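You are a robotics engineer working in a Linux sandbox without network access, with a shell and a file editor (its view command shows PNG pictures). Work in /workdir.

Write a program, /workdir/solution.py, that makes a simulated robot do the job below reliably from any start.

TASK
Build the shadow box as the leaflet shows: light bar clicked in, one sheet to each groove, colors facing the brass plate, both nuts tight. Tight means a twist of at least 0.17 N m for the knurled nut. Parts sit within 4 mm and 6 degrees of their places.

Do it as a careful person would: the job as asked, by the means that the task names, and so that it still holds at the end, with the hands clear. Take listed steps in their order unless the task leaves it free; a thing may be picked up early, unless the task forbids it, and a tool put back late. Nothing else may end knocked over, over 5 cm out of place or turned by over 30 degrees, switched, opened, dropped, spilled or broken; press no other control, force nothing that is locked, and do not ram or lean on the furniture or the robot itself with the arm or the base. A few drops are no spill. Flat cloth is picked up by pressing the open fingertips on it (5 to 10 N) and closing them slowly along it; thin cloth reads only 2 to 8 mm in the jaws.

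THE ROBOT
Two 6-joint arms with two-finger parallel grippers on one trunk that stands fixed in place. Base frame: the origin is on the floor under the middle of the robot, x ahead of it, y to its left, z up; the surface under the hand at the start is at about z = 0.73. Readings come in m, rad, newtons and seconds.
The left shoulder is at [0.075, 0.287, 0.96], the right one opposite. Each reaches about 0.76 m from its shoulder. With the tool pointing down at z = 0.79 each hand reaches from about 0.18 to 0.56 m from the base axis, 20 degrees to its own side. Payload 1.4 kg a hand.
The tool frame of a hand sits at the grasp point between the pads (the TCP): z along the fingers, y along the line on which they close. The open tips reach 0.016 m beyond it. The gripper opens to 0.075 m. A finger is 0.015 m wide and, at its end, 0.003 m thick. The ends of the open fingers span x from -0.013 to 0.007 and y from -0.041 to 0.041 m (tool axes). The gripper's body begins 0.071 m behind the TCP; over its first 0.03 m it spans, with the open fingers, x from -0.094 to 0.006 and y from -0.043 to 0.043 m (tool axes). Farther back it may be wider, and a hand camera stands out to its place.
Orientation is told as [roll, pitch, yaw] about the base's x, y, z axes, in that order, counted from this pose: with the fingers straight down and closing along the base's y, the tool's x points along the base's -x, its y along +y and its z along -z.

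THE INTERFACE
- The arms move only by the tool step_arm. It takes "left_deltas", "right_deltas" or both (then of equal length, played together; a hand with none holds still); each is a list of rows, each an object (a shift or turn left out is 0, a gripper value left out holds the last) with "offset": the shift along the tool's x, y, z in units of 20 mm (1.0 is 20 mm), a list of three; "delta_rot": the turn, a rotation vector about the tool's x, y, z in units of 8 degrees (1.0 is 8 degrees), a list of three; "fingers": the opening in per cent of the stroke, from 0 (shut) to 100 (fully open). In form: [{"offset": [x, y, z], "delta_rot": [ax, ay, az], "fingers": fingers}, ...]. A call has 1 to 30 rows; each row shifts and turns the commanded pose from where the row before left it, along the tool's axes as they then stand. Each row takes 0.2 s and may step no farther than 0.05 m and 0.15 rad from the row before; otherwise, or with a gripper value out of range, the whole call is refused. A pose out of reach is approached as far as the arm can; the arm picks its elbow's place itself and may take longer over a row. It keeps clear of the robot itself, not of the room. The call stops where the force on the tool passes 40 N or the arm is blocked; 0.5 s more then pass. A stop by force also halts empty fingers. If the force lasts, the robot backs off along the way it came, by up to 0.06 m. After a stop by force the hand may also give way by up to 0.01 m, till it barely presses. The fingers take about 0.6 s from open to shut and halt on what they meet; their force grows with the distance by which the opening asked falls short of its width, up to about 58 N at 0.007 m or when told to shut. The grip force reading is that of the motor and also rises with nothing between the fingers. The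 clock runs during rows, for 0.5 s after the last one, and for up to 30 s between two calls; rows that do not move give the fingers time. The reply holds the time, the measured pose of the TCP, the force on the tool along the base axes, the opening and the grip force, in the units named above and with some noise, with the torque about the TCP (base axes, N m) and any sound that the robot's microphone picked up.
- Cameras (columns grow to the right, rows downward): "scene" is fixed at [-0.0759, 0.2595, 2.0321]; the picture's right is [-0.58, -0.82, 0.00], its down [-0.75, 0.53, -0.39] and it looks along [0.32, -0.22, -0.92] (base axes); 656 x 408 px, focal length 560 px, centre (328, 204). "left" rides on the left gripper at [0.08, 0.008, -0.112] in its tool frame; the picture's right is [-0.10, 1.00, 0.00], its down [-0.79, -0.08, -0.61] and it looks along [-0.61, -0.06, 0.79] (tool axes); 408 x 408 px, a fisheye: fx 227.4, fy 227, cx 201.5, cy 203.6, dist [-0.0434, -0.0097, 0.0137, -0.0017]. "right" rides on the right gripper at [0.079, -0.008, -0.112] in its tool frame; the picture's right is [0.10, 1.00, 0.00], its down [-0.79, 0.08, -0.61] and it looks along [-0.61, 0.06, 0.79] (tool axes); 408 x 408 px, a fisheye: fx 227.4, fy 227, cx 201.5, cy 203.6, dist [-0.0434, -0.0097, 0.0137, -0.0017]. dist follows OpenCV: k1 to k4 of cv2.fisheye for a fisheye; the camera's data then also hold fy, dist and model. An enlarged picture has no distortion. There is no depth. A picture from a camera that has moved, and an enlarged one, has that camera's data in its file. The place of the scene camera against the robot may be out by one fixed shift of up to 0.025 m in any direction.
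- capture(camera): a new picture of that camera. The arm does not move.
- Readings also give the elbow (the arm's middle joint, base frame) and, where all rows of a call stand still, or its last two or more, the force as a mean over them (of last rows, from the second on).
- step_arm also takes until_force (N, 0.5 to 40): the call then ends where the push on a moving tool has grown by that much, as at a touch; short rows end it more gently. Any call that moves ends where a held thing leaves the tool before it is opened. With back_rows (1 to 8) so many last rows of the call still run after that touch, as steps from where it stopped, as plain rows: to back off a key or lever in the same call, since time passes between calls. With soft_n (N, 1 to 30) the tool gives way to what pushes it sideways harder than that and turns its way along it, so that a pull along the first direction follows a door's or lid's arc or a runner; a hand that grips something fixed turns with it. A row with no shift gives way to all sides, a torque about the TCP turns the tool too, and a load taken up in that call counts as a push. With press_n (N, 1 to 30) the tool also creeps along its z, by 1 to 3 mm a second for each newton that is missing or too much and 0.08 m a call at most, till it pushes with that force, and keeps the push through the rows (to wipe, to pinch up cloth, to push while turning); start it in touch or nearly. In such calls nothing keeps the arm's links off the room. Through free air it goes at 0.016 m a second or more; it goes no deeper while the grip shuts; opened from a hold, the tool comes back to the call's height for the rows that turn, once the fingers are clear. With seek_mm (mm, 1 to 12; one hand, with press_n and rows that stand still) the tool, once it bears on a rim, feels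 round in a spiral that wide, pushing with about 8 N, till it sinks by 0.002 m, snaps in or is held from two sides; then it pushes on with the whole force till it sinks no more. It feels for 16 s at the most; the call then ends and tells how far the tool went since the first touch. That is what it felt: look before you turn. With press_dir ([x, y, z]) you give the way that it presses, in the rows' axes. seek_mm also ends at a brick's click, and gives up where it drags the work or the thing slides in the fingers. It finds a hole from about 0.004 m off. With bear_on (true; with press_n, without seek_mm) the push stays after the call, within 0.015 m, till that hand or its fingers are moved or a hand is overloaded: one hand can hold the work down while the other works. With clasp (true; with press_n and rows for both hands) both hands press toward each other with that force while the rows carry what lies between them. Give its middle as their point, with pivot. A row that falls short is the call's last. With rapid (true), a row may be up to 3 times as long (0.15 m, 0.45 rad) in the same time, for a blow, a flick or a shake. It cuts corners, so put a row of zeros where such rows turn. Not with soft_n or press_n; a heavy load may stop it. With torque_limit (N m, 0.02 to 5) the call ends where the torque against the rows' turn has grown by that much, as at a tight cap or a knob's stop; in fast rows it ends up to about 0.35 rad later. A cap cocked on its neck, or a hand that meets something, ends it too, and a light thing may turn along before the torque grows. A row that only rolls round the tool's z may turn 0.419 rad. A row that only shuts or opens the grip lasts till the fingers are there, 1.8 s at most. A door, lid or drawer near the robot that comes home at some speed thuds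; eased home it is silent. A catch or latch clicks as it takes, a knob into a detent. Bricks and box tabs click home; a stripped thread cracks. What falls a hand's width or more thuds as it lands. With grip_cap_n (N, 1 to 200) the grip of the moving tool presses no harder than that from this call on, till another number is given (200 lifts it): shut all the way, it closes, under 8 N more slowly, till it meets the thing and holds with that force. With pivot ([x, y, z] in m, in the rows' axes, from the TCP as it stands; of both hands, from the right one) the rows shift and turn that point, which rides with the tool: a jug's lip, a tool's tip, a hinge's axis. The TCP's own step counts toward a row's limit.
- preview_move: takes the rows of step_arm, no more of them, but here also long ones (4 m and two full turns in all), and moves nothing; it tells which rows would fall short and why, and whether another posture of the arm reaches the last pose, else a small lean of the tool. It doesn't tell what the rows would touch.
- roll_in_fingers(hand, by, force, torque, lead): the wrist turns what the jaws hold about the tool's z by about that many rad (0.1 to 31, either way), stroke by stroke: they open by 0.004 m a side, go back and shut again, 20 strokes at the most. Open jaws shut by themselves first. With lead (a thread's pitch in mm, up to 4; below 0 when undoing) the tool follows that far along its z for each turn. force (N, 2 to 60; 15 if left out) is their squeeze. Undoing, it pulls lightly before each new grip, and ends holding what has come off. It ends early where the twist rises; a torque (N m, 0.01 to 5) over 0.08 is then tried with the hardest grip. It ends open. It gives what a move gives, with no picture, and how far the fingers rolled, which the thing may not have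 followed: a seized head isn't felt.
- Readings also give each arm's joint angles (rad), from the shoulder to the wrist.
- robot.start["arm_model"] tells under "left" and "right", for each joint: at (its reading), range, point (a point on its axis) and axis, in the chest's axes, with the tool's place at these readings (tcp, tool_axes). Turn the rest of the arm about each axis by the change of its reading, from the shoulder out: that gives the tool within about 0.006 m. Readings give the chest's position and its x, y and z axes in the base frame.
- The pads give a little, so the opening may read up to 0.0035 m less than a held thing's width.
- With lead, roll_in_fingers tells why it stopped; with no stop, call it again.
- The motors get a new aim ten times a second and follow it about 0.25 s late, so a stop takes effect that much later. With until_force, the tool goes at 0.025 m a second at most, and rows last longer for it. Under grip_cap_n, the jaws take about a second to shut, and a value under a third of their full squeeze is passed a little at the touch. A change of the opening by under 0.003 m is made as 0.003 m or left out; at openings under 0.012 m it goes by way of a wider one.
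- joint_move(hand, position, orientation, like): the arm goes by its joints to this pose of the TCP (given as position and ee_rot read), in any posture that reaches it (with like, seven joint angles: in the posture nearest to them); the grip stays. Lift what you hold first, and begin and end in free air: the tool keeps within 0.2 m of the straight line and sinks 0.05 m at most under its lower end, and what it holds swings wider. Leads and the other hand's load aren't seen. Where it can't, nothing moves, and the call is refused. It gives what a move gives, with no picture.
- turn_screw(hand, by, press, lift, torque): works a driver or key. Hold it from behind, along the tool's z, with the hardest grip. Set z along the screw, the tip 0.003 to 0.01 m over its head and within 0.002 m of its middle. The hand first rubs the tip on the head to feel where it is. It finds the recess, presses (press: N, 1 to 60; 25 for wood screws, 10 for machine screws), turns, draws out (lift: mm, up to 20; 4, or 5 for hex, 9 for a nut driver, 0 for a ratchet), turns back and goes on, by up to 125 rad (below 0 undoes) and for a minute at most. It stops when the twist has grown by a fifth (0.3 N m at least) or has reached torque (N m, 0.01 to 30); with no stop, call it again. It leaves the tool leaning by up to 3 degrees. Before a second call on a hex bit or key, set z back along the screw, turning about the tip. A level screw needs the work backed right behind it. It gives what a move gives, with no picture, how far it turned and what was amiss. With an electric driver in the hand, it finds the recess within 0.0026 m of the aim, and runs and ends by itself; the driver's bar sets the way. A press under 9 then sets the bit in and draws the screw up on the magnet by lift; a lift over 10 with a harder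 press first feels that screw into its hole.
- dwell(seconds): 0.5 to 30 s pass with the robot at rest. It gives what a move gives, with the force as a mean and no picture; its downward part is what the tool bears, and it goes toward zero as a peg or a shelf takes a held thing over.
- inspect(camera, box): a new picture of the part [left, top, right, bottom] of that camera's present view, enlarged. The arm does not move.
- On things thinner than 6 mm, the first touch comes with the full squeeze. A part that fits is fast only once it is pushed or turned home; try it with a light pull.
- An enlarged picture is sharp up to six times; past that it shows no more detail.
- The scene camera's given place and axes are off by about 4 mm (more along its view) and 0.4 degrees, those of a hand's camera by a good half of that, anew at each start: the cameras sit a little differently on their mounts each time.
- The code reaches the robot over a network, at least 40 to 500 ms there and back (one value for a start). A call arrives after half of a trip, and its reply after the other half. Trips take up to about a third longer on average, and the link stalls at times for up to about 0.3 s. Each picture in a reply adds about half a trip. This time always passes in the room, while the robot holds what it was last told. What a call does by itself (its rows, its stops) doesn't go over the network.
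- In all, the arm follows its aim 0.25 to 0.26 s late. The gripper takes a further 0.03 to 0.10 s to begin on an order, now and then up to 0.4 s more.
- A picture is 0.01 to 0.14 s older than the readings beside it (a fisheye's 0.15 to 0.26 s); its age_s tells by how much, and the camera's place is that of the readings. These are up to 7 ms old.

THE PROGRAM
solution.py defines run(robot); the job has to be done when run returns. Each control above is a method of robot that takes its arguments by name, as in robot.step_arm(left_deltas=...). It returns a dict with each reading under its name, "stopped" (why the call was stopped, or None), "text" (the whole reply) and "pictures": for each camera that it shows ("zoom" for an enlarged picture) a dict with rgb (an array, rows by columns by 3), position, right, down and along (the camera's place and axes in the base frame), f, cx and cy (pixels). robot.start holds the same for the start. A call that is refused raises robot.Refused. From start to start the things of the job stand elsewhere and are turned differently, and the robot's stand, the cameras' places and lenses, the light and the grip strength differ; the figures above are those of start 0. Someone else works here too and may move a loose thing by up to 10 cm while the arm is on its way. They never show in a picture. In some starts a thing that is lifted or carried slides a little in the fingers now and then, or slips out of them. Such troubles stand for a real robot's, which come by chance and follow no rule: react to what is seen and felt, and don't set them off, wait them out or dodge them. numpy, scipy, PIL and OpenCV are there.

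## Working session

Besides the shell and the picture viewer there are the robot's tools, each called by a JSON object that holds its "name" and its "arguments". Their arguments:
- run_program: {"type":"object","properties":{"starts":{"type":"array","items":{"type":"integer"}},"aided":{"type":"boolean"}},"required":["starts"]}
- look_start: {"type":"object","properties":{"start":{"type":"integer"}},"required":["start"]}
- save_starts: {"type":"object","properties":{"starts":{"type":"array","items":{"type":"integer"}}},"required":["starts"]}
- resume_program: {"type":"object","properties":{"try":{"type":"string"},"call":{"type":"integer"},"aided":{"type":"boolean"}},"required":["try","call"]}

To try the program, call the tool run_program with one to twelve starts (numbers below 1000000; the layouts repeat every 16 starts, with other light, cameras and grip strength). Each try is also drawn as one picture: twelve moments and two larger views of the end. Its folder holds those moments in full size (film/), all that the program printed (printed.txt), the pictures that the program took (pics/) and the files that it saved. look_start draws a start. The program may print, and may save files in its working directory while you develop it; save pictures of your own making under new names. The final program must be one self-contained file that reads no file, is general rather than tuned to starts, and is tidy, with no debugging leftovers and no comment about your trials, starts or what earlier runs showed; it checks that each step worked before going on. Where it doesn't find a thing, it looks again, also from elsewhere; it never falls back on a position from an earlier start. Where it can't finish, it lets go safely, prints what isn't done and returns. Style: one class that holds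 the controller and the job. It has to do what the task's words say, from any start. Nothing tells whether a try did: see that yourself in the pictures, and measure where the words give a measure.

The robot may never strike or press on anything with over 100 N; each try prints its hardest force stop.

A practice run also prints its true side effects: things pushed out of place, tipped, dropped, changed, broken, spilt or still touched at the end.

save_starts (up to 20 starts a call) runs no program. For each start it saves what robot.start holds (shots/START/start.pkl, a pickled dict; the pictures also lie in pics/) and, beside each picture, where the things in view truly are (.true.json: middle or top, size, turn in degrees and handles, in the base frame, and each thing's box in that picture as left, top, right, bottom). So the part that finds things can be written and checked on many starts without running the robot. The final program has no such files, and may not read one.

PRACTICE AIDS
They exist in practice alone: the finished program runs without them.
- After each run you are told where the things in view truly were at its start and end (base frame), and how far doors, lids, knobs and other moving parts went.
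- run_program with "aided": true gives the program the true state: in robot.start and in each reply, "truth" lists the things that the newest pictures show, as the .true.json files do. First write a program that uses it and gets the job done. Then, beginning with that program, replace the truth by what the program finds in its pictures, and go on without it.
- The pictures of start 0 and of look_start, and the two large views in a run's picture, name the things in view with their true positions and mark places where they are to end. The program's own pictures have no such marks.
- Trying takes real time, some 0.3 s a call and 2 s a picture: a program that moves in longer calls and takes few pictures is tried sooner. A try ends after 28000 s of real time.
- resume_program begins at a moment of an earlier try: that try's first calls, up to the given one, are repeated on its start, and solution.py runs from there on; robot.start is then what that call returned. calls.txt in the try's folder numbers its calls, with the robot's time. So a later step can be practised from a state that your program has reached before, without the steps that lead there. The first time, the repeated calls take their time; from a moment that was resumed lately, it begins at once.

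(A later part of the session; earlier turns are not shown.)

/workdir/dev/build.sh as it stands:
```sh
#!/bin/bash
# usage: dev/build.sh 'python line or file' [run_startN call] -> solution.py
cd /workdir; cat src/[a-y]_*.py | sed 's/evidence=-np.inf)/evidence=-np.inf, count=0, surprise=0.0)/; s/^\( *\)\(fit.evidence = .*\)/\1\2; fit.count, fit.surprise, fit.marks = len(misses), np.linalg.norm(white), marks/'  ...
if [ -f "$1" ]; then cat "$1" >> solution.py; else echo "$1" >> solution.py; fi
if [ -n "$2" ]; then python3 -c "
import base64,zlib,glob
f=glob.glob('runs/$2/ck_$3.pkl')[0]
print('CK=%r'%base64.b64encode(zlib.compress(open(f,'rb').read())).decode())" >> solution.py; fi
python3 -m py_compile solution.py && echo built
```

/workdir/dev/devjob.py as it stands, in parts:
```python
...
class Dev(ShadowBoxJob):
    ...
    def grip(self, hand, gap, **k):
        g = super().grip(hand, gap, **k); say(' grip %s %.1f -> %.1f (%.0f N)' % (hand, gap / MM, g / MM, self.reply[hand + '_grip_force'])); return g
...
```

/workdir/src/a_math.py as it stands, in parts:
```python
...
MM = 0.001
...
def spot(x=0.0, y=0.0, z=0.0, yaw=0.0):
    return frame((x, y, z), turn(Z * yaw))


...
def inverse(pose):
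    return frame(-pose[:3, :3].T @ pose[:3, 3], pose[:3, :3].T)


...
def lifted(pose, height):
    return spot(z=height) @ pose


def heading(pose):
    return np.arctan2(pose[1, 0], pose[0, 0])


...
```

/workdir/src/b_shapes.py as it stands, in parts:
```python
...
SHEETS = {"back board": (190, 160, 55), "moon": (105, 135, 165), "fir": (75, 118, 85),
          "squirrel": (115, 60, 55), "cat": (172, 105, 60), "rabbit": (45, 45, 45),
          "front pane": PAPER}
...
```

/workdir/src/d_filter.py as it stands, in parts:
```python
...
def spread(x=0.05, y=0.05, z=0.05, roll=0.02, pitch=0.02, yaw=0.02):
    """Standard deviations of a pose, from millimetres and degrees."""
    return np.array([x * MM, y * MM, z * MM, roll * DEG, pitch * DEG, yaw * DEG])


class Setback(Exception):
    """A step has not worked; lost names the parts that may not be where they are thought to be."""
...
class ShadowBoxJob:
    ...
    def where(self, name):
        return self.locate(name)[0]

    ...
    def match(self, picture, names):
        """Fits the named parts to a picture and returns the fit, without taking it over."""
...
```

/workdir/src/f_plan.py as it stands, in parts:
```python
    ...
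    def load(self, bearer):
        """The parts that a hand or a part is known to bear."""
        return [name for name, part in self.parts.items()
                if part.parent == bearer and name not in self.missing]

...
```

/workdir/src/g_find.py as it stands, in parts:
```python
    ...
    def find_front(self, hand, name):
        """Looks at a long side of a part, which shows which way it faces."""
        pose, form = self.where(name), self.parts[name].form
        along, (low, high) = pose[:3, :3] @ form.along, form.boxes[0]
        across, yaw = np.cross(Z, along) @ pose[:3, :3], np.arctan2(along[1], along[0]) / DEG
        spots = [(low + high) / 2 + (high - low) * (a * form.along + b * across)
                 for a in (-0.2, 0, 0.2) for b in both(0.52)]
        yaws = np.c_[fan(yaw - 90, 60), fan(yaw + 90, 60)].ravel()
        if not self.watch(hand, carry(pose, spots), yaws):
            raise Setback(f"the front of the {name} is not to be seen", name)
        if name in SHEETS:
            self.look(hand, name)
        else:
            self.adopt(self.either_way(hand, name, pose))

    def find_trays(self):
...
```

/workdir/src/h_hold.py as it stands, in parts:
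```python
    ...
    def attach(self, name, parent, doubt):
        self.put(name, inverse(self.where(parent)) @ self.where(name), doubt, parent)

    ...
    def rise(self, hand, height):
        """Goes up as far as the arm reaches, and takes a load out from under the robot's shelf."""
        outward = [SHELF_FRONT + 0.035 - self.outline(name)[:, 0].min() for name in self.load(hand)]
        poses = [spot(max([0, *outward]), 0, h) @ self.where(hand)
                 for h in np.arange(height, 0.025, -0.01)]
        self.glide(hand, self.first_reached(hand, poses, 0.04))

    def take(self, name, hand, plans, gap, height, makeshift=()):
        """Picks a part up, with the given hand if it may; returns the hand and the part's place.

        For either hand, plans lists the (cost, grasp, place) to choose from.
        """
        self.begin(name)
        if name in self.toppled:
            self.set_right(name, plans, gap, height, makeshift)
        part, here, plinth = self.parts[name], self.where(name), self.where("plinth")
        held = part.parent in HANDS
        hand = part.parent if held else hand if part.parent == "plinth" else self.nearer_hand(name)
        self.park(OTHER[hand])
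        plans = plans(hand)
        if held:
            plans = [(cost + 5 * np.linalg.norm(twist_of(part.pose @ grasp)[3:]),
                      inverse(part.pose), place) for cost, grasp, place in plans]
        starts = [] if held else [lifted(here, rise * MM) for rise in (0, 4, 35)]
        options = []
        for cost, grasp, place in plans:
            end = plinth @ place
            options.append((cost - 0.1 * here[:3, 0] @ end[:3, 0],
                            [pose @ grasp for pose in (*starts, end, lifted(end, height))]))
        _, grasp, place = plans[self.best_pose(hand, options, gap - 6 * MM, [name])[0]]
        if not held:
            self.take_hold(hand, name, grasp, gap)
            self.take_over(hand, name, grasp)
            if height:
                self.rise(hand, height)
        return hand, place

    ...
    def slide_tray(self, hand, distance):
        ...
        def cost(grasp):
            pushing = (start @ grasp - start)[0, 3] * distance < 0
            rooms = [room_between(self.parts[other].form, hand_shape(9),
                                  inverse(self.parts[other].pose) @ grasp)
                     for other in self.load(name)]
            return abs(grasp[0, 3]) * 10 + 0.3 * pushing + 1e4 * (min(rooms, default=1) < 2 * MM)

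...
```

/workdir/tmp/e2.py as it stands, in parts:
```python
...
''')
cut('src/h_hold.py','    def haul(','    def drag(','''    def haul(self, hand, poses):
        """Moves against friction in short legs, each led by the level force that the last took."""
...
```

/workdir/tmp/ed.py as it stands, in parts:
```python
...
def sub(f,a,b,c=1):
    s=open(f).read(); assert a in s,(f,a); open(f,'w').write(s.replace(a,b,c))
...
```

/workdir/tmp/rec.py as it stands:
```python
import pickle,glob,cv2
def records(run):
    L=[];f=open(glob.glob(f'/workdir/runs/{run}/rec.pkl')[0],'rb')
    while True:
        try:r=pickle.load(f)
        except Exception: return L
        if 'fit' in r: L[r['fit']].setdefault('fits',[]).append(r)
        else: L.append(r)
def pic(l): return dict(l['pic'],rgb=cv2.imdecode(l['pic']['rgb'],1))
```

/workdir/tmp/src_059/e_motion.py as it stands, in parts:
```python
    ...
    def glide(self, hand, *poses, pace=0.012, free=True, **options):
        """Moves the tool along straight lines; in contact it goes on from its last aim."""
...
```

```bash
cd /workdir; sed -n 585,625p runs/059_start69/log.txt | sed 's/  */ /g; s/\[ /[/g' | cut -c1-170; sed -n 60,368p src/d_filter.py
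```

```text
 rel [0. -0.3 -0.1] [-0.07 0.08 -0.13]
 off squirrel [0. -0.3 -0.1] [-0.07 0.08 -0.13]
 move#476 right rows 16 at [210 -441 1021] lag [-0.2 -0.9 1.1 -0.2 -0.1 -0. ] F [-1.7 1.2 -2.5] Tz -0.03 gap 75.0
== slide in the squirrel: checkpoint 477 t=904 cpu=88
 grip left 20.0 -> 19.8 (0 N)
 move#479 left rows 16 at [494 235 882] lag [-1.2 -0.2 -3.1 0.1 0.3 -0.1] F [-2.1 -0.5 -0.6] Tz 0.01 gap 19.8
 see[187] left q0.74/0.73 n202 s2.9 cat [-6.6 -2.3 -0.7] [-1.03 0.05 3.34] 
 move#481 left rows 8 at [496 240 873] lag [1. 0. 1.4 0. -0.2 -0. ] F [-0.3 -0.7 0.6] Tz 0.01 gap 19.8
 see[188] left q0.68/0.66 n199 s0.5 cat [0. 0.1 0.5] [-0.04 0.02 0.12] 
 move#483 left rows 8 at [496 239 850] lag [1.1 -1. 0.2 -0.1 0.1 -0. ] F [-0.7 0.7 1.2] Tz 0.02 gap 19.8
 grip left 0.0 -> 1.4 (58 N)
 move#485 left rows 1 at [495 240 850] lag [-0.4 -0.2 0.1 0.1 0.1 -0.1] F [-1.2 0.6 -0.6] Tz 0.00 gap 1.4
 truth#486 rabbit paper-cut [385 238 835 -88 18]
 truth#486 cat paper-cut [511 240 867 -88 11]
 truth#486 paper-cut tray [401 203 787 -88 14]
 move#486 left rows 12 at [507 244 925] lag [12.6 4.4 -16.1 1.6 -2. -1.4] F [-3.6 0.6 -7.3] Tz 0.03 gap 3.4
!! cat: something holds the left arm back @fit_sheet>take>rise>glide>play>play
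 ?? model off: paper tray [35. 13. 0.] rabbit [19. 10. 43.]
== before recovery (): checkpoint 487 t=924 cpu=90
 truth#488 rabbit paper-cut [391 240 835 -88 14]
 truth#488 cat paper-cut [519 243 860 -89 6]
 truth#488 paper-cut tray [402 209 783 -88 12]
 move#488 left rows 1 at [519 246 919] lag [12.2 2.1 -6.4 0.9 -2.5 -0.6] F [-0.6 0.2 -5.3] Tz 0.05 gap 1.9
 move#489 right rows 1 at [210 -442 1022] lag [0.1 0.2 -0. 0.1 -0.1 0. ] F [-0.7 0.5 -0.1] Tz 0.01 gap 75.0
 truth#490 rabbit paper-cut [396 252 791 -89 3]
 truth#490 cat paper-cut [261 -79 960 -91 2]
 truth#490 paper-cut tray [399 211 742 -89 0]
 move#490 left rows 23 at [268 -77 1019] lag [-1. 1.2 -0.5 0.1 -0.2 0. ] F [1.6 -2.2 0.9] Tz -0.04 gap 1.4
 grip right 75.0 -> 75.0 (0 N)
 move#492 right rows 24 at [193 -225 1043] lag [-0.8 -0.1 0.8 0.3 -0.1 -0.1] F [0.1 -0.2 1.6] Tz 0.02 gap 75.0
 watch right True 65
 see[189] right q0.75/0.85 n587 s1.5 cat [-2.9 -2.1 -2.4] [-0.63 1.38 0.37]; plinth [0.6 -2.6 -2.4] [-0.39 -0.27 0.23] 0.87/230 0.58/43 0.87/310 0.84/4
 rel [-4.1 -2. 148.5] [-0.1 1.72 0.18]
 see[190] left q0.75 n532 s1.9 cat [1.1 0.6 0.2] [0.15 -0.3 -0.11]; plinth [2.6 0.8 0.6] [0.16 -0.29 -0.09] 0.82/153 0.84/62 0.86/128 0.59/189
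 rel [-4.7 -1.7 148.1] [-0.11 1.7 0.16]
 truth#495 cat paper-cut [261 -82 935 -91 0]
 move#495 left rows 7 at [269 -77 993] lag [0.9 0.7 1.2 0.2 -0.1 0.1] F [1.3 -3.4 0.5] Tz 0.01 gap 1.4
 see[191] right q0.80 n718 s1.9 cat [0.3 -0.7 -0.8] [0. 0.06 -0.11]; plinth [-0.2 0.3 -0.2] [-0. -0.04 -0.07] 0.85/224 0.40/85 0.86/291 0.87/118
 rel [-0.2 0.1 122.7] [0.1 0.28 0.04]
 see[192] left q0.77 n566 s1.6 cat [-0.2 0.1 0.1] [0.02 0.01 0.09]; plinth [-0.7 0.1 -0.1] [-0.02 0.03 0.17] 0.82/155 0.91/66 0.85/146 0.62/199
 rel [0.1 0. 122.9] [0.14 0.26 -0.03]
        for hand, form, racks in zip(HANDS, (PAPER_TRAY, WOOD_TRAY), (PAPER_RACKS, WOOD_RACKS)):
            beside = spot(0.39, 0.3 * HANDS[hand], TABLE, -np.pi / 2)
            self.put(TRAYS[hand], beside, spread(), form=form)
            for name, rack in zip(RACKED[hand], racks):
                pose = spot(*np.array(rack) * MM, TRAY_FLOOR)
                self.put(name, pose, spread(2, 0.5, 0.2, 2.5, 0.1, 0.5), TRAYS[hand], SHEET)
                self.parts[name].rack = pose, TRAYS[hand]
        for hand, rack in zip(HANDS, SIDE_RACKS):
            self.put(hand + " side", spot(*np.array(rack) * MM, TRAY_FLOOR),
                     spread(1, 3, 0.2, 0.2, 1.5, 1), "paper tray", SIDE)
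        for name, form in LOOSE.items():
            self.put(name, spot(z=TRAY_FLOOR), spread(), "wood tray", form)
        self.missing, self.strayed, self.toppled = {*BASES, *LOOSE}, set(), set()

    def note(self, reply):
        """Takes in the readings; the farther an arm has gone, the less its last sight holds."""
        self.reply = reply
        self.clicked |= "heard: snap" in reply["text"]
        for hand, arm in self.arms.items():
            angles = Rotation.from_euler("xyz", reply[hand + "_ee_rot"]).as_matrix()
            arm.read = frame(reply[hand + "_position"], angles @ DOWN)
            arm.gap = reply[hand + "_finger_gap"]
            arm.force = np.array(reply[hand + "_force"])
            joints = solve(hand, arm.read)
            if arm.joints is not None:
                self.fade(arm, np.exp(-0.01 - np.linalg.norm(joints - arm.joints) / 0.8))
            arm.joints = joints

    def fade(self, arm, kept):
        rest = np.arange(30)[REST] + arm.index
        arm.errors[REST] *= kept
        self.covariance[rest] *= kept
        self.covariance[:, rest] *= kept
        self.covariance[rest, rest] += REST_SPREAD ** 2 * (1 - kept ** 2)

    @staticmethod
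    def given_camera(picture):
        axes = np.array([picture["right"], picture["down"], picture["along"]]).T
        return frame(picture["position"], Rotation.from_matrix(axes).as_matrix())

    def put(self, name, pose, doubt, parent=None, form=None):
        """Enters a part anew, at a pose in its parent's frame: a part, a hand or the room."""
        if name not in self.parts:
            self.parts[name] = SimpleNamespace(index=len(self.covariance), form=form, origin=None)
            self.covariance = np.pad(self.covariance, (0, 6))
        part = self.parts[name]
        part.pose, part.parent = pose, parent
        own = np.arange(6) + part.index
        self.covariance[own] = self.covariance[:, own] = 0
        self.loosen(name, doubt)

    def loosen(self, name, doubt):
        """Adds doubt to a part's pose, in its own axes set level or, if held, in the tool's."""
        part, up = self.parts[name], self.where(name)[2, :3]
        level = spin(unit(np.cross(Z, up)) * np.arccos(up[2].clip(-1, 1)))
        modes = adjoint(inverse(part.pose) if part.parent in HANDS else level) * doubt
        own = slice(part.index, part.index + 6)
        self.covariance[own, own] += modes @ modes.T

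    def true_tool(self, hand, joints):
        """Where the tool truly is at these readings, and how that follows from the errors."""
        arm, base = self.arms[hand], frame(shoulder(hand))
        torques = gravity_torques(*chain(hand, joints))
        points, axes, tool = chain(hand, joints + arm.errors[ZERO] + arm.errors[SAG] * torques)
        tool = base @ nudge(arm.errors[BASE]) @ inverse(base) @ tool @ nudge(arm.errors[REST])
        slopes = np.zeros((6, len(self.covariance)))
        own = slopes[:, arm.index:arm.index + 30]
        own[:, ZERO] = np.c_[np.cross(points, axes), axes].T
        own[:, SAG] = own[:, ZERO] * torques
        own[:, BASE], own[:, REST] = adjoint(base), adjoint(tool)
        return tool, slopes

    def locate(self, name):
        """Pose of a part or a tool in the room, with its slopes along the filter's state."""
        if name is None:
            return np.eye(4), np.zeros((6, len(self.covariance)))
        if name in self.arms:
            return self.true_tool(name, self.arms[name].joints)
        part = self.parts[name]
        pose, slopes = self.locate(part.parent)
        pose = pose @ part.pose
        slopes[:, part.index:part.index + 6] = adjoint(pose)
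        return pose, slopes

    def where(self, name):
        return self.locate(name)[0]

    def camera(self, hand):
        arm = self.arms[hand]
        pose, slopes = self.locate(hand)
        pose = pose @ arm.mount @ nudge(arm.errors[MOUNT])
        slopes[:, arm.index:arm.index + 30][:, MOUNT] = adjoint(pose)
        return pose, slopes

    def state(self):
        return ({hand: arm.errors.copy() for hand, arm in self.arms.items()},
                {name: part.pose for name, part in self.parts.items()})

    def set_state(self, state, change):
        for hand, arm in self.arms.items():
            arm.errors = state[0][hand] + change[arm.index:arm.index + 30]
        for name, part in self.parts.items():
            part.pose = state[1][name] @ nudge(change[part.index:part.index + 6])

    # ------------------------------------------------------------ seeing

    def photo(self, hand, points=None, margin=8):
        """A picture from a hand, enlarged about these points if any are given."""
        if points is None:
            picture = self.robot.capture(camera=hand)["pictures"][hand]
        else:
            lens = self.lenses[hand]
            pixels = project(lens, carry(inverse(self.camera(hand)[0]), points))
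            size = np.array(lens["rgb"].shape[1::-1])
            pixels = pixels.clip(0.08 * size, 0.92 * size)
            middle = (pixels.min(0) + pixels.max(0)) / 2
            half = np.maximum(np.ptp(pixels, axis=0) / 2 + margin, 30)
            box = np.clip([middle - half, middle + half], 0.04 * size, 0.96 * size).astype(int)
            picture = self.robot.inspect(camera=hand, box=box.ravel().tolist())["pictures"]["zoom"]
        return self.develop(hand, picture)

    def develop(self, hand, picture):
        smooth = cv2.GaussianBlur(picture["rgb"].astype(np.float32), (0, 0), 0.6)
        grain = np.median(np.linalg.norm(smooth[:, 1:] - smooth[:, :-1], axis=2))
        return dict(picture, hand=hand, smooth=smooth, grain=0.5 * grain + 0.3)

    def in_sight(self, points, eye, gone=None):
        """Which points no part and no hand hides."""
        seen = np.ones(len(points), bool)
        for name, form in self.things().items():
            if name != gone:
                back = inverse(self.where(name))
                seen[seen] = ~screened(form, carry(back, points[seen]), carry(back, eye))
        return seen

    def colours_at(self, picture, name, spots):
        """The colours of those spots on a part that a picture shows."""
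        camera, points = self.camera(picture["hand"])[0], carry(self.where(name), spots)
        pixels = project(picture, carry(inverse(camera), points))
        shown = self.in_sight(points, camera[:3, 3]) & in_picture(picture, pixels)
        return pick(picture["smooth"], pixels[None])[0, shown]

    def marks_on(self, picture, names):
        """Points along the parts' edges, and how surely the picture should show each."""
        camera = self.camera(picture["hand"])[0]
        found = []
        for number, name in enumerate(names):
            pose, edges = self.where(name), self.things()[name].edges
            to_camera = inverse(camera) @ pose
            rays = unit(inverse(to_camera)[:3, 3] - edges[:, :3])
            facing = np.c_[(edges[:, 6:9] * rays).sum(1), (edges[:, 9:12] * rays).sum(1)]
            outline = facing.prod(1) < 0
            shown = outline | (facing.min(1) > 0) & (edges[:, 12] == 0)
            ends = project(picture, carry(to_camera, edges[:, :6].reshape(-1, 2, 3)))
            lengths = np.linalg.norm(ends[:, 1] - ends[:, 0], axis=1)
            counts = np.round(np.minimum(lengths / 5, 150) + 0.15).astype(int) * shown
            which = np.repeat(np.arange(len(edges)), counts)
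            rank = np.arange(len(which)) - (np.cumsum(counts) - counts)[which]
            share = (rank + 0.5) / counts[which]
            edges, course = edges[which], edges[which, 3:6] - edges[which, :3]
            own = edges[:, :3] + share[:, None] * course
            found.append(np.c_[carry(pose, own), own, unit(course), edges[:, 6:9] + edges[:, 9:12],
                               edges[:, 13] * outline[which], np.full(len(own), number)])
        table = np.vstack(found)
        ahead = carry(inverse(camera), table[:, :3])
        table = table[in_picture(picture, project(picture, ahead)) & (ahead[:, 2] > 0.01)]
        table = table[self.in_sight(table[:, :3], camera[:3, 3])]
        return SimpleNamespace(own=table[:, 3:6], course=table[:, 6:9], outward=table[:, 9:12],
                               tone=table[:, 12], part=table[:, 13].astype(int), names=names,
                               due=1 - 0.65 * screened(TRUNK, table[:, :3], camera[:3, 3]))

    def lay(self, picture, marks):
        """Lays the marks over the picture; slopes tells how the state shifts them crosswise."""
        camera, camera_slopes = self.camera(picture["hand"])
        count = len(marks.own)
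        marks.pixels, marks.normals = np.zeros((2, count, 2))
        marks.tones, marks.scales = np.zeros((2, count))
        marks.slopes = np.zeros((count, len(self.covariance)))
        for number, name in enumerate(marks.names):
            mine = marks.part == number
            pose, slopes = self.locate(name)
            points = carry(pose, marks.own[mine])
            pixels = project(picture, carry(inverse(camera), points))
            flow = np.stack([project(picture, carry(inverse(camera), points + 1e-5 * axis)) - pixels
                             for axis in np.eye(3)], axis=2) / 1e-5
            normals = unit(np.einsum("nij,nj->ni", flow, marks.course[mine] @ pose[:3, :3].T))
            normals = normals[:, ::-1] * (-1, 1)
            pull = np.einsum("ni,nij->nj", normals, flow)
            outward = (pull * (marks.outward[mine] @ pose[:3, :3].T)).sum(1)
            marks.pixels[mine], marks.normals[mine] = pixels, normals
            marks.tones[mine] = marks.tone[mine] * np.sign(outward)
            marks.scales[mine] = np.linalg.norm(pull, axis=1)
            marks.slopes[mine] = np.c_[pull, np.cross(points, pull)] @ (slopes - camera_slopes)

    def shows_face(self, hand, name):
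        """Tells if a part is a sheet that has strayed, and if a camera sees it from a broad side."""
        eye = carry(inverse(self.where(name)), self.camera(hand)[0][:3, 3])
        return name in self.strayed & SHEETS.keys() and abs(unit(eye)[1]) > 0.35

    def match(self, picture, names):
        """Fits the named parts to a picture and returns the fit, without taking it over."""
        start, change = self.state(), np.zeros(len(self.covariance))
        values, vectors = np.linalg.eigh(self.covariance)
        root = vectors * np.sqrt(values.clip(0))
        fit = SimpleNamespace(start=start, change=change, covariance=self.covariance, quality=0.0,
                              first=0.0, likeness=0.0, evidence=-np.inf)
        marks = self.marks_on(picture, names)
        if len(marks.own) < 30:
            return fit
        self.lay(picture, marks)
        modes = marks.slopes @ root
        reach = int(min(3 * np.sqrt((modes ** 2).sum(1).max()) + 4, 90))
        _, sizes, ways = np.linalg.svd(modes, full_matrices=False)
        ways = ways[sizes > 0.5 * np.sqrt(len(modes))][:8]
        white = np.zeros(len(root))
        if len(ways):
            few = slice(None, None, len(modes) // 500 + 1)
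            strength = edge_profiles(picture, marks, reach)[0]
            if len(names) == 1 and self.shows_face(picture["hand"], names[0]):
                strength *= sheet_borders(picture, marks, reach, SHEETS[names[0]])
            white = likeliest_shift(strength[few], modes[few] @ ways.T, self.rng) @ ways
        for number, slack in enumerate((3.0, 2.0, 1.5, 1.0, 1.0)):
            self.set_state(start, root @ white)
            if number in (0, 2):
                marks = self.marks_on(picture, names)
            if len(marks.own) < 30:
                self.set_state(start, change)
                return fit
            self.lay(picture, marks)
            noise = np.hypot(0.35, 0.12 * MM * marks.scales)
            profiles = edge_profiles(picture, marks, 7)
            offsets, strength = nearest_edges(*profiles, 3 * slack * noise[:, None])
            modes, step = marks.slopes @ root, np.zeros(len(root))
            for _ in range(3):
                misses = (offsets - modes @ step) / (slack * noise)
                weights = strength / (1 + misses ** 2 / 2) ** 2 / (2.5 * noise) ** 2
                information = np.eye(len(root)) + modes.T @ (modes * weights[:, None])
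                step = np.linalg.solve(information, modes.T @ (weights * offsets) - white)
            white = white + step
        misses = (offsets - modes @ step) / noise
        marks.hits = np.minimum(2 * strength, 1) * np.exp(-misses ** 2 / 4.5)
        fit.change, fit.covariance = root @ white, root @ np.linalg.solve(information, root.T)
        fit.first = shown_share(marks, marks.part == 0, 2, 4)
        fit.quality = min(shown_share(marks, marks.part >= 0), fit.first,
                          shown_share(marks, marks.part > 0, 10, 10) + 0.1)
        fit.likeness = min(fit.quality, all_round(marks))
        form = self.things()[names[0]]
        if names[0] in self.strayed and form.colour == WALNUT:
            wood = likeness(self.colours_at(picture, names[0], form.skin), WALNUT)
            fit.likeness = min(fit.likeness, 0.4 + wood.sum() / (len(wood) + 1))
        fit.evidence = (marks.hits - 0.4 * marks.due).sum()
        self.set_state(start, change)
        return fit

    def adopt(self, fit):
        self.set_state(fit.start, fit.change)
        self.covariance = (fit.covariance + fit.covariance.T) / 2

    def match_astray(self, picture, names, strays=(), pose=None):
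        """Like match, but for an arm and parts that are farther off, or from another pose."""
        state, covariance = self.state(), self.covariance.copy()
        own = np.arange(30) + self.arms[picture["hand"]].index
        self.covariance[own, own] += ARM_STRAY ** 2
        for name, doubt in strays:
            self.loosen(name, doubt)
        if pose is not None:
            self.parts[names[0]].pose = pose
        fit = self.match(picture, names)
        self.set_state(state, 0 * fit.change)
        self.covariance = covariance
        return fit

    def see(self, picture, *names, strays=()):
        """Updates the model if the parts are in a picture; strays tell how they may be off.

        A load may also have swung in the fingers, and the bar may be a lamp off, as they repeat.
        """
        def or_better(*guess):
            fit = self.match_astray(picture, names, *guess)
            return fit if fit.quality > best.quality + 0.05 else best

        best, part = self.match(picture, names), self.parts.get(names[0])
        for stray in [[]] + [[stray] for stray in strays]:
            if best.quality < CLEAR:
                best = or_better(stray)
        for swing, way in product((7, 14, 21, 28), both(DEG)):
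            if strays and part.parent in HANDS and best.first < SURE:
                best = or_better(strays[:1], swivel(TIP, Y * swing * way) @ part.pose)
        for hop in both(LAMP_PITCH):
            if names[0] == "light bar":
                best = or_better([], part.pose @ spot(hop))
        if best.quality >= FOUND:
            self.adopt(best)
        return best.quality >= FOUND

    def outline(self, name, margin=0.0):
        corners = carry(self.where(name), self.parts[name].form.corners)
        return np.vstack(corners + margin * COMPASS[:, None])

    def look(self, hand, *names, about=None, strays=()):
        """Takes an enlarged picture of parts and tells if they were found in it."""
        picture = self.photo(hand, self.outline(names[0], 0.015) if about is None else about)
        return self.see(picture, *names, strays=strays)

    def sight_fingers(self, hand):
        """The fingertips show how the camera sits on its mount."""
        self.grip(hand, 0.03)
        tips = carry(self.where(hand), [(0, -0.025, 0.016), (0, 0.025, -0.02)])
        self.look(hand, hand, about=tips)
```

```bash
cd /workdir; cat > tmp/t13.py <<'E'
import re,glob,numpy as np
rows=[]
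for f in sorted(glob.glob('runs/06[56]_start*/log.txt')+glob.glob('runs/059_start*/log.txt')+glob.glob('runs/054_start*/log.txt')):
    L=[l for l in open(f) if l.startswith((' grip',' move'))]
    for i,l in enumerate(L[:-2]):
        m=re.match(r' grip (\w+) 0.0 -> (1\.\d)',l)
        if m and 'rows 1 ' in L[i+1] and 'move' in L[i+2]:
            n=re.findall(r'\[([^\]]*)\]',L[i+2]); n0=re.findall(r'\[([^\]]*)\]',L[i+1])
            p,lag,F=[np.array(x.split(),float) for x in n]; p0=np.array(n0[0].split(),float)
            if np.abs(lag).sum()>0: rows.append((f[5:16],p[2]-p0[2],*lag[:3],F[2]))
R=np.array([r[1:] for r in rows]);print(len(R),np.percentile(R,[0,1,5,50,95,100],axis=0).round(1))
for r in sorted(rows,key=lambda r:r[4])[:10]: print(r)
E
python3 tmp/t13.py; cat > tmp/t14.py <<'E'
import sys;sys.path.insert(0,'/workdir/tmp')
from rp import *
import collections
for run,nums,name in (('066_89',(181,182,183,184,185),'front pane'),('059_69',(187,188),'cat')):
    R=records(run)
    for n in nums:
        r=R[n]
        for t in r['truth']:
            if name in t['name'] or 'tray' in t['name']: print(run,n,t['name'],t['centre'],t.get('yaw'),t.get('tilt'))
E
sed -n 1,30p tmp/rp.py; python3 tmp/t14.py
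```

```text
153 [[-6.00e+01 -1.50e+00 -1.50e+00 -1.61e+01 -9.80e+00]
 [ 2.80e+01 -1.20e+00 -1.30e+00 -1.40e+01 -7.00e+00]
 [ 2.96e+01 -9.00e-01 -7.00e-01 -4.90e+00 -2.10e+00]
 [ 1.19e+02  0.00e+00  4.00e-01 -1.70e+00 -1.30e+00]
 [ 1.22e+02  3.50e+00  1.40e+00  1.00e-01 -4.00e-01]
 [ 1.25e+02  1.45e+01  4.40e+00  2.40e+00 -1.00e-01]]
('059_start69', np.float64(75.0), np.float64(12.6), np.float64(4.4), np.float64(-16.1), np.float64(-7.3))
('066_start89', np.float64(106.0), np.float64(13.5), np.float64(1.4), np.float64(-15.2), np.float64(-9.8))
('065_start79', np.float64(50.0), np.float64(14.5), np.float64(-0.2), np.float64(-12.9), np.float64(-6.8))
('065_start76', np.float64(45.0), np.float64(-1.0), np.float64(1.0), np.float64(-6.8), np.float64(-0.5))
('066_start92', np.float64(55.0), np.float64(-0.8), np.float64(1.0), np.float64(-6.8), np.float64(-1.5))
('065_start76', np.float64(86.0), np.float64(-0.5), np.float64(0.4), np.float64(-5.5), np.float64(-2.6))
('066_start92', np.float64(117.0), np.float64(-0.4), np.float64(0.4), np.float64(-5.3), np.float64(-1.4))
('054_start61', np.float64(77.0), np.float64(-0.1), np.float64(0.6), np.float64(-5.1), np.float64(-1.4))
('065_start73', np.float64(88.0), np.float64(-0.6), np.float64(0.7), np.float64(-4.7), np.float64(-1.8))
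('059_start64', np.float64(118.0), np.float64(-0.6), np.float64(-0.3), np.float64(-4.4), np.float64(-1.6))
import sys;sys.path.insert(0,'/workdir/tmp')
from dry import *
from rec import *
from itertools import islice
_j=None
def restore(l,cls=ShadowBoxJob):
    global _j
    if _j is None: _j=make(0)
    j=_j;j.__class__=cls;s=l['state']
    for h,a in j.arms.items():
        a.mount=s['mount'][h];a.joints=None
    j.note(dict(l['r'],text=''))
    for h,a in j.arms.items(): a.errors=s['errors'][h].copy()
    forms={n:p.form for n,p in j.parts.items()}
    for n,(i,p,par) in s['parts'].items(): j.parts[n]=SimpleNamespace(index=i,pose=p.copy(),parent=par,form=forms[n],origin=None)
    j.covariance=s['cov'].astype(float);j.missing=set(s['missing']);j.strayed=set();j.furniture=list(s['furniture'].values()) if isinstance(s['furniture'],dict) else s['furniture']
    return j,j.develop(l['cam'],pic(l))Traceback (most recent call last):
  File "/workdir/tmp/t14.py", line 5, in <module>
    R=records(run)
  File "/workdir/tmp/rec.py", line 3, in records
    L=[];f=open(glob.glob(f'/workdir/runs/{run}/rec.pkl')[0],'rb')
                ~~~~~~~~~~~~~~~~~~~~~~~~~~~~~~~~~~~~~~~~~^^^
IndexError: list index out of range
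```

```bash
cd /workdir; sed -i "s/R=records(run)/R=records(run.replace('_','_start'))/" tmp/t14.py; python3 tmp/t14.py; grep -n -B12 -A14 'lag \[ *14.5 ' runs/065_start79/log.txt | sed 's/  */ /g; s/\[ /[/g' | cut -c1-170
```

```text
066_89 181 front pane [0.385, -0.288, 0.791] -90.0 1
066_89 181 woodwork tray [0.305, -0.288, 0.742] -90.0 0
066_89 181 paper-cut tray [0.331, 0.288, 0.742] -89.0 0
066_89 182 front pane [0.385, -0.288, 0.791] -90.0 1
066_89 182 woodwork tray [0.305, -0.288, 0.742] -90.0 0
066_89 182 paper-cut tray [0.331, 0.288, 0.742] -89.0 0
066_89 183 front pane [0.386, -0.289, 0.791] -90.0 3
066_89 183 woodwork tray [0.305, -0.288, 0.742] -90.0 0
066_89 183 paper-cut tray [0.331, 0.288, 0.742] -89.0 0
066_89 184 front pane [0.386, -0.289, 0.791] -90.0 3
066_89 184 woodwork tray [0.305, -0.288, 0.742] -90.0 0
066_89 184 paper-cut tray [0.331, 0.288, 0.742] -89.0 0
066_89 185 front pane [0.386, -0.289, 0.791] -90.0 3
066_89 185 woodwork tray [0.305, -0.288, 0.742] -90.0 0
066_89 185 paper-cut tray [0.331, 0.288, 0.742] -89.0 0
059_69 187 cat paper-cut [0.485, 0.233, 0.791] -87.0 4
059_69 187 paper-cut tray [0.36, 0.188, 0.742] -87.0 0
059_69 188 cat paper-cut [0.485, 0.233, 0.791] -87.0 4
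059_69 188 paper-cut tray [0.36, 0.188, 0.742] -87.0 0
613- see[377] left q0.90 n209 s0.2 cat [-0.6 -1. -0. ] [-0.1 -0.01 0.03] 
614- grip left 20.0 -> 20.0 (0 N)
615- move#700 left rows 13 at [505 330 885] lag [1.1 -0.4 -0.4 0.2 -0.2 -0.1] F [0.7 -0.4 1.2] Tz 0.02 gap 20.0
616- see[378] left q0.67/0.58/0.55/0.30/0.38 n153 s0.6 cat [-0.4 1.2 -0.2] [-0.19 -0.98 0.1 ] 
617- move#702 left rows 7 at [504 333 871] lag [-0.3 0.3 -0.8 0.1 0.1 -0. ] F [0.2 0. 0.4] Tz 0.08 gap 20.0
618- see[379] left q0.60/0.60/0.45/0.39/0.28 n151 s0.4 cat [0.3 -0.4 -0.3] [-0.07 -0.19 0.05] 
619- move#704 left rows 8 at [504 333 850] lag [0.3 -0.1 0.5 0.1 -0. -0. ] F [0.1 0.5 0.5] Tz -0.03 gap 20.0
620- grip left 0.0 -> 1.4 (56 N)
621- move#706 left rows 1 at [502 332 849] lag [-0.6 -0.5 0.4 0.1 0.1 -0.1] F [-4.6 0.3 -2.4] Tz 0.04 gap 1.4
622- truth#707 rabbit paper-cut [394 342 818 -101 13]
623- truth#707 cat paper-cut [520 319 839 -101 6]
624- truth#707 paper-cut tray [398 304 770 -101 9]
625: move#707 left rows 10 at [517 332 899] lag [14.5 -0.2 -12.9 -0.1 -2.4 -0.6] F [-1.1 -0.3 -6.8] Tz 0.04 gap 2.3
626- truth#708 shadow box plinth [255 -56 813 -97 0]
627- truth#708 grooved side [264 22 805 -97 0]
628- truth#708 grooved side [245 -133 805 83 0]
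629- truth#708 rabbit paper-cut [408 -69 786 134 180]
630- truth#708 cat paper-cut [355 8 1013 -90 59]
631- truth#708 squirrel paper-cut [255 -57 813 -97 0]
632- truth#708 fir paper-cut [269 -58 813 -97 0]
633- truth#708 moon paper-cut [282 -60 813 -97 0]
634- truth#708 back board [297 -61 813 -97 0]
635- truth#708 shadow box lid [271 -304 753 -89 0]
636- truth#708 light bar [289 -60 762 -97 0]
637- truth#708 paper-cut tray [295 85 903 -74 70]
638- truth#708 woodwork tray [354 -303 742 -88 0]
639- move#708 left rows 25 at [326 -16 1045] lag [57.4 -21.2 24.8 -5.6 -15.1 -5.7] F [11.5 -3.1 5.2] Tz -0.88 gap 6.5
```

```bash
cd /workdir; grep -n -A8 'def strain' src/a_math.py; grep -n -A5 'def joint_room' src/a_math.py; grep -n -A6 'def spot\|def heading\|def lifted\|def swivel' src/a_math.py; grep -h '^==' runs/065_start80/log.txt | head -8; cat tmp/ed.py
```

```text
190:def strain(postures):
191-    """What it costs to take these postures: about one at a joint's limit, soon less within it."""
192-    return np.exp(-min(map(joint_room, postures)) / (4 * DEG))
193-
194-
195-def gravity_torques(points, axes, tool):
196-    centres = np.array([(points[1] + points[2]) / 2, (points[2] + points[3]) / 2, points[4],
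197-                        points[4], carry(tool, [-0.04, 0, -0.1])])
198-    masses = 9.8 * LINK_MASS * (np.arange(1, 6) >= np.arange(6)[:, None])
183:def joint_room(joints):
184-    """Angle left to the nearest joint limit; below zero the posture is out of reach."""
185-    room = np.minimum(joints - JOINT_LOW, JOINT_HIGH - joints)
186-    room[2] /= 2
187-    return room.min()
188-
40:def spot(x=0.0, y=0.0, z=0.0, yaw=0.0):
41-    return frame((x, y, z), turn(Z * yaw))
42-
43-
44-def spin(vector):
45-    return frame(rotation=turn(vector))
46-
--
77:def lifted(pose, height):
78-    return spot(z=height) @ pose
79-
80-
81:def heading(pose):
82-    return np.arctan2(pose[1, 0], pose[0, 0])
83-
84-
85-def wrap(angle):
86-    return (angle + np.pi) % (2 * np.pi) - np.pi
87-
--
134:def swivel(point, vector):
135-    return frame(point) @ spin(vector) @ frame(-point)
136-
137-
138-def shoulder(hand):
139-    return SHOULDER * [1, HANDS[hand], 1]
140-
== find the parts: checkpoint 80 t=90 cpu=12
== turn the plinth: checkpoint 106 t=127 cpu=13
== click in the light bar: checkpoint 132 t=178 cpu=18
== set in the right side: checkpoint 181 t=271 cpu=23
== before recovery (): checkpoint 193 t=292 cpu=24
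== set in the left side: checkpoint 283 t=375 cpu=44
== before recovery (): checkpoint 290 t=386 cpu=45
== before recovery (): checkpoint 299 t=396 cpu=46
import os;os.chdir('/workdir')
def sub(f,a,b,c=1):
    s=open(f).read(); assert a in s,(f,a); open(f,'w').write(s.replace(a,b,c))
def cut(f,a,b,new):
    s=open(f).read();i=s.index(a);k=s.index(b,i) if b else len(s);open(f,'w').write(s[:i]+new+s[k:])
```

```bash
cd /workdir; cp -r src tmp/src_066; cat > tmp/e1.py <<'E'
exec(open('/workdir/tmp/ed.py').read())
sub('src/h_hold.py','''                     for other in self.load(name)]
''','''                     for other in self.load(name) if other in SHEETS]
''')
sub('src/h_hold.py','''    def take(self, name, hand, plans, gap, height, makeshift=()):''','''    def draw_out(self, hand, name, gap):
        """Sets a sheet upright and takes it off its rack, in which it binds while it leans."""
        pose = self.where(name)
        upright = spot(*pose[:3, 3], heading(pose)) @ inverse(self.parts[name].pose)
        self.glide(hand, upright, lifted(upright, 0.035), pace=6 * MM, free=False)
        if np.linalg.norm((self.where(hand) - lifted(upright, 0.035))[:3, 3]) > 10 * MM:
            self.glide(hand, upright, pace=4 * MM, free=False)
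            self.attach(name, None, spread())
            self.grip(hand, gap)
            raise Setback(f"the {name} binds in its rack", name, self.parts[name].rack[1])

    def take(self, name, hand, plans, gap, height, makeshift=()):''')
sub('src/h_hold.py','''            if height:
                self.rise(hand, height)
''','''            if name in SHEETS:
                self.draw_out(hand, name, gap)
            if height:
                self.rise(hand, height)
''')
E
python3 tmp/e1.py; grep -n 'rise(' src/*.py; cat dev/e29* 2>/dev/null | head -30; ls dev
```

```text
src/h_hold.py:49:    def rise(self, hand, height):
src/h_hold.py:96:                self.rise(hand, height)
src/h_hold.py:138:        self.rise(hand, 0.1)
src/h_hold.py:207:        self.rise(hand, 0.035)
src/i_seat.py:106:        self.rise(hand, 0.04)
src/j_steps.py:202:                self.rise(hand, 0.03)
PEEK = True
def body(j):
    r = np.random.default_rng(int(abs(j.robot.start['left_position'][0] * 1e5 + j.robot.start['right_position'][1] * 1e6)) + 1)
    for n in r.choice(list(SHEETS), 2, replace=False): DROPS[str(n)] = [int(r.integers(2, 9))]
    for n in r.choice(['left side', 'right side', 'left side', 'right side', *LOOSE], 1): DROPS[str(n)] = [int(r.integers(2, 6))]
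    say('@@ drops', DROPS); j.run()
b_shapes_dims.py
build.sh
dbg.py
devjob.py
e1.py
e10.py
e11.py
e12.py
e13.py
e14.py
e15.py
e16.py
e17.py
e18.py
e19.py
e2.py
e20.py
e21.py
e22.py
e23.py
e24.py
e25.py
e26.py
e27.py
e28.py
e29.py
e3.py
e4.py
e5.py
e6.py
e7.py
e8.py
e9.py
fit0.py
kin.py
lib0.py
off.py
```

```bash
cd /workdir; cat > tmp/e1.py <<'E'
exec(open('/workdir/tmp/ed.py').read())
sub('src/h_hold.py','''    def rise(self, hand, height):''','''    def rise(self, hand, height, least=0.025):''')
sub('src/h_hold.py','np.arange(height, 0.025, -0.01)]','np.arange(height, least, -0.01)]')
sub('src/h_hold.py','''                self.draw_out(hand, name, gap)
            if height:
''','''                self.draw_out(hand, name, gap)
                self.rise(hand, height - 0.035, least=0)
            elif height:
''')
E
python3 tmp/e1.py; sed -n 45,100p src/h_hold.py; cat tmp/dry.py | head -80; dev/build.sh '' && timeout 500 python3 tmp/dry.py 4
```

```text
    def relax(self, hand):
        """Takes the strain out of an arm that has been held back."""
        self.play(hand, [self.arms[hand].joints])

    def rise(self, hand, height, least=0.025):
        """Goes up as far as the arm reaches, and takes a load out from under the robot's shelf."""
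        outward = [SHELF_FRONT + 0.035 - self.outline(name)[:, 0].min() for name in self.load(hand)]
        poses = [spot(max([0, *outward]), 0, h) @ self.where(hand)
                 for h in np.arange(height, least, -0.01)]
        self.glide(hand, self.first_reached(hand, poses, 0.04))

    def draw_out(self, hand, name, gap):
        """Sets a sheet upright and takes it off its rack, in which it binds while it leans."""
        pose = self.where(name)
        upright = spot(*pose[:3, 3], heading(pose)) @ inverse(self.parts[name].pose)
        self.glide(hand, upright, lifted(upright, 0.035), pace=6 * MM, free=False)
        if np.linalg.norm((self.where(hand) - lifted(upright, 0.035))[:3, 3]) > 10 * MM:
            self.glide(hand, upright, pace=4 * MM, free=False)
            self.attach(name, None, spread())
            self.grip(hand, gap)
            raise Setback(f"the {name} binds in its rack", name, self.parts[name].rack[1])

    def take(self, name, hand, plans, gap, height, makeshift=()):
        """Picks a part up, with the given hand if it may; returns the hand and the part's place.

        For either hand, plans lists the (cost, grasp, place) to choose from.
        """
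        self.begin(name)
        if name in self.toppled:
            self.set_right(name, plans, gap, height, makeshift)
        part, here, plinth = self.parts[name], self.where(name), self.where("plinth")
        held = part.parent in HANDS
        hand = part.parent if held else hand if part.parent == "plinth" else self.nearer_hand(name)
        self.park(OTHER[hand])
        plans = plans(hand)
        if held:
            plans = [(cost + 5 * np.linalg.norm(twist_of(part.pose @ grasp)[3:]),
                      inverse(part.pose), place) for cost, grasp, place in plans]
        starts = [] if held else [lifted(here, rise * MM) for rise in (0, 4, 35)]
        options = []
        for cost, grasp, place in plans:
            end = plinth @ place
            options.append((cost - 0.1 * here[:3, 0] @ end[:3, 0],
                            [pose @ grasp for pose in (*starts, end, lifted(end, height))]))
        _, grasp, place = plans[self.best_pose(hand, options, gap - 6 * MM, [name])[0]]
        if not held:
            self.take_hold(hand, name, grasp, gap)
            self.take_over(hand, name, grasp)
            if name in SHEETS:
                self.draw_out(hand, name, gap)
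                self.rise(hand, height - 0.035, least=0)
            elif height:
                self.rise(hand, height)
        return hand, place

    # ------------------------------------------------------------ righting what has toppled
import sys;sys.path.insert(0,'tmp')
from feas import *
import traceback
class Dry(ShadowBoxJob):
    target='moon'
    def play(self,hand,path,free=True,**k):
        a=self.arms[hand];room=min(map(joint_room,path[1:] or path)) if isinstance(path,list) else min(map(joint_room,path))
        if room<.02: self.out.append('!room %s %s %.0f j%d'%(self.stage,hand,room/DEG,1+np.argmin(np.min([np.minimum(q-JOINT_LOW,JOINT_HIGH-q) for q in path],0))))
        if self.stage in('plinth','sheets apart','trays back','light bar') and not k.get('x'):
            w=min(np.min([outside(carry(inverse(self.where(n)),arm_points(hand,q)[0]),f.boxes[:,0],f.boxes[:,1]).min() for n,f in self.things().items() if n not in HANDS]) for q in (path[-1],path[len(path)//2]))
            if w<.045:self.out.append('!motor %s %.0f'%(self.stage,w/MM))
        self.rows+=len(path);self.calls+=1
        a.joints=a.wish=np.clip(path[-1],JOINT_LOW,JOINT_HIGH);self.reply=dict(text='');self.clicked=True
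    def grip(self,hand,gap,**k):
        self.calls+=1
        self.arms[hand].gap=gap if gap else self.parts[self.target].form.width-.001
        return self.arms[hand].gap
    def press(self,hand,name,*a): super().press(hand,name,*a);return .006*('nut' in name)
    def either_way(self,*a): pass
    def adopt(self,*a): pass
    def sight_nut(self,*a): pass
    def holds(self,*a): return True
    def take_hold(self,hand,name,grasp,gap,*a,**k):
        self.target=name;super().take_hold(hand,name,grasp,gap,*a,**k)
        c=self.gauge(hand,gap,ignore=[name])(self.arms[hand].joints)
        if c<.001 and name!='left nut':self.out.append('!tight %s %.1f'%(name,c/MM))
        if V and 'tray' in name: self.out.append('%s at %s'%(name,np.round(grasp[:2,3]/MM)))
    def let_go(self,hand,name,place,gap,*a):
        c=self.gauge(hand,gap,laden=False)(self.arms[hand].joints)
        if c<.000 and name!='left nut':self.out.append('!tight release %s %.1f'%(name,c/MM))
        super().let_go(hand,name,place,gap,*a)
    def stroke(self,hand,name,yaws,*a):
        self.target=name;super().stroke(hand,name,yaws,*a);self.parts[name].pose=lifted(self.parts[name].pose,-.005)
        if (yaws[0]-yaws[-1])/DEG<130:self.out.append('sweep %.0f'%((yaws[0]-yaws[-1])/DEG))
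        return 0,a[0]
    def look(self,*a,**k): self.pics+=1;return True
    def survey(self): [self.hover(h,self.where('plinth')[:3,3]) for h in HANDS];self.park_both();self.find_front(self.nearer_hand('plinth'),'plinth')
    def sort_sheets(self,hand): self.watch(hand, np.vstack([carry(self.where(name), SHEET_BORDER) for name in RACKED[hand]]), fan(0,45))
    def watch(self,hand,points,yaw):
        t=time.time();r=super().watch(hand,points,yaw);p=self.where(hand);e=self.camera(hand)[0][:3,3]
        d=points.mean(0)-e
        if V or not r:self.out.append('%s'%self.stage[:4]+(' %.0f/%.0f/%.0f/%.1f'%(np.arctan2(d[1],d[0])/DEG,np.arcsin(-unit(d)[2])/DEG,100*np.linalg.norm(d),self.in_sight(points,e,hand).mean()) if r else ' none'))
        return r
V='-v' in sys.argv
def make(s):
    j=world(s%16);j.__class__=Dry;j.out=[];j.rows=j.calls=j.pics=0;j.stage=''
    j.toppled={n for n in j.parts if j.where(n)[2,2]<.9}
    if s>=16:
        r=np.random.default_rng(s)
        for a in j.arms.values():a.errors[:18]=r.normal(size=18)*ARM_SPREAD[:18]*.8
    return j
if __name__=='__main__':
  for s in [int(a) for a in sys.argv[1:] if a[0]!='-']:
    j=make(s);t=time.time()
    for title,f in j.steps():
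        j.stage=title.split(' the ')[-1]
        try:f()
        except Setback as e:
            j.out.append('FAIL %s: %s @%s'%(j.stage,e,[l.name for l in traceback.extract_tb(e.__traceback__)][1:-1]));break
    print('%d: rows %d %.0fs'%(s,j.rows,time.time()-t),*dict.fromkeys(j.out),sep=' | ',flush=True)
built
4: rows 3181 65s
```

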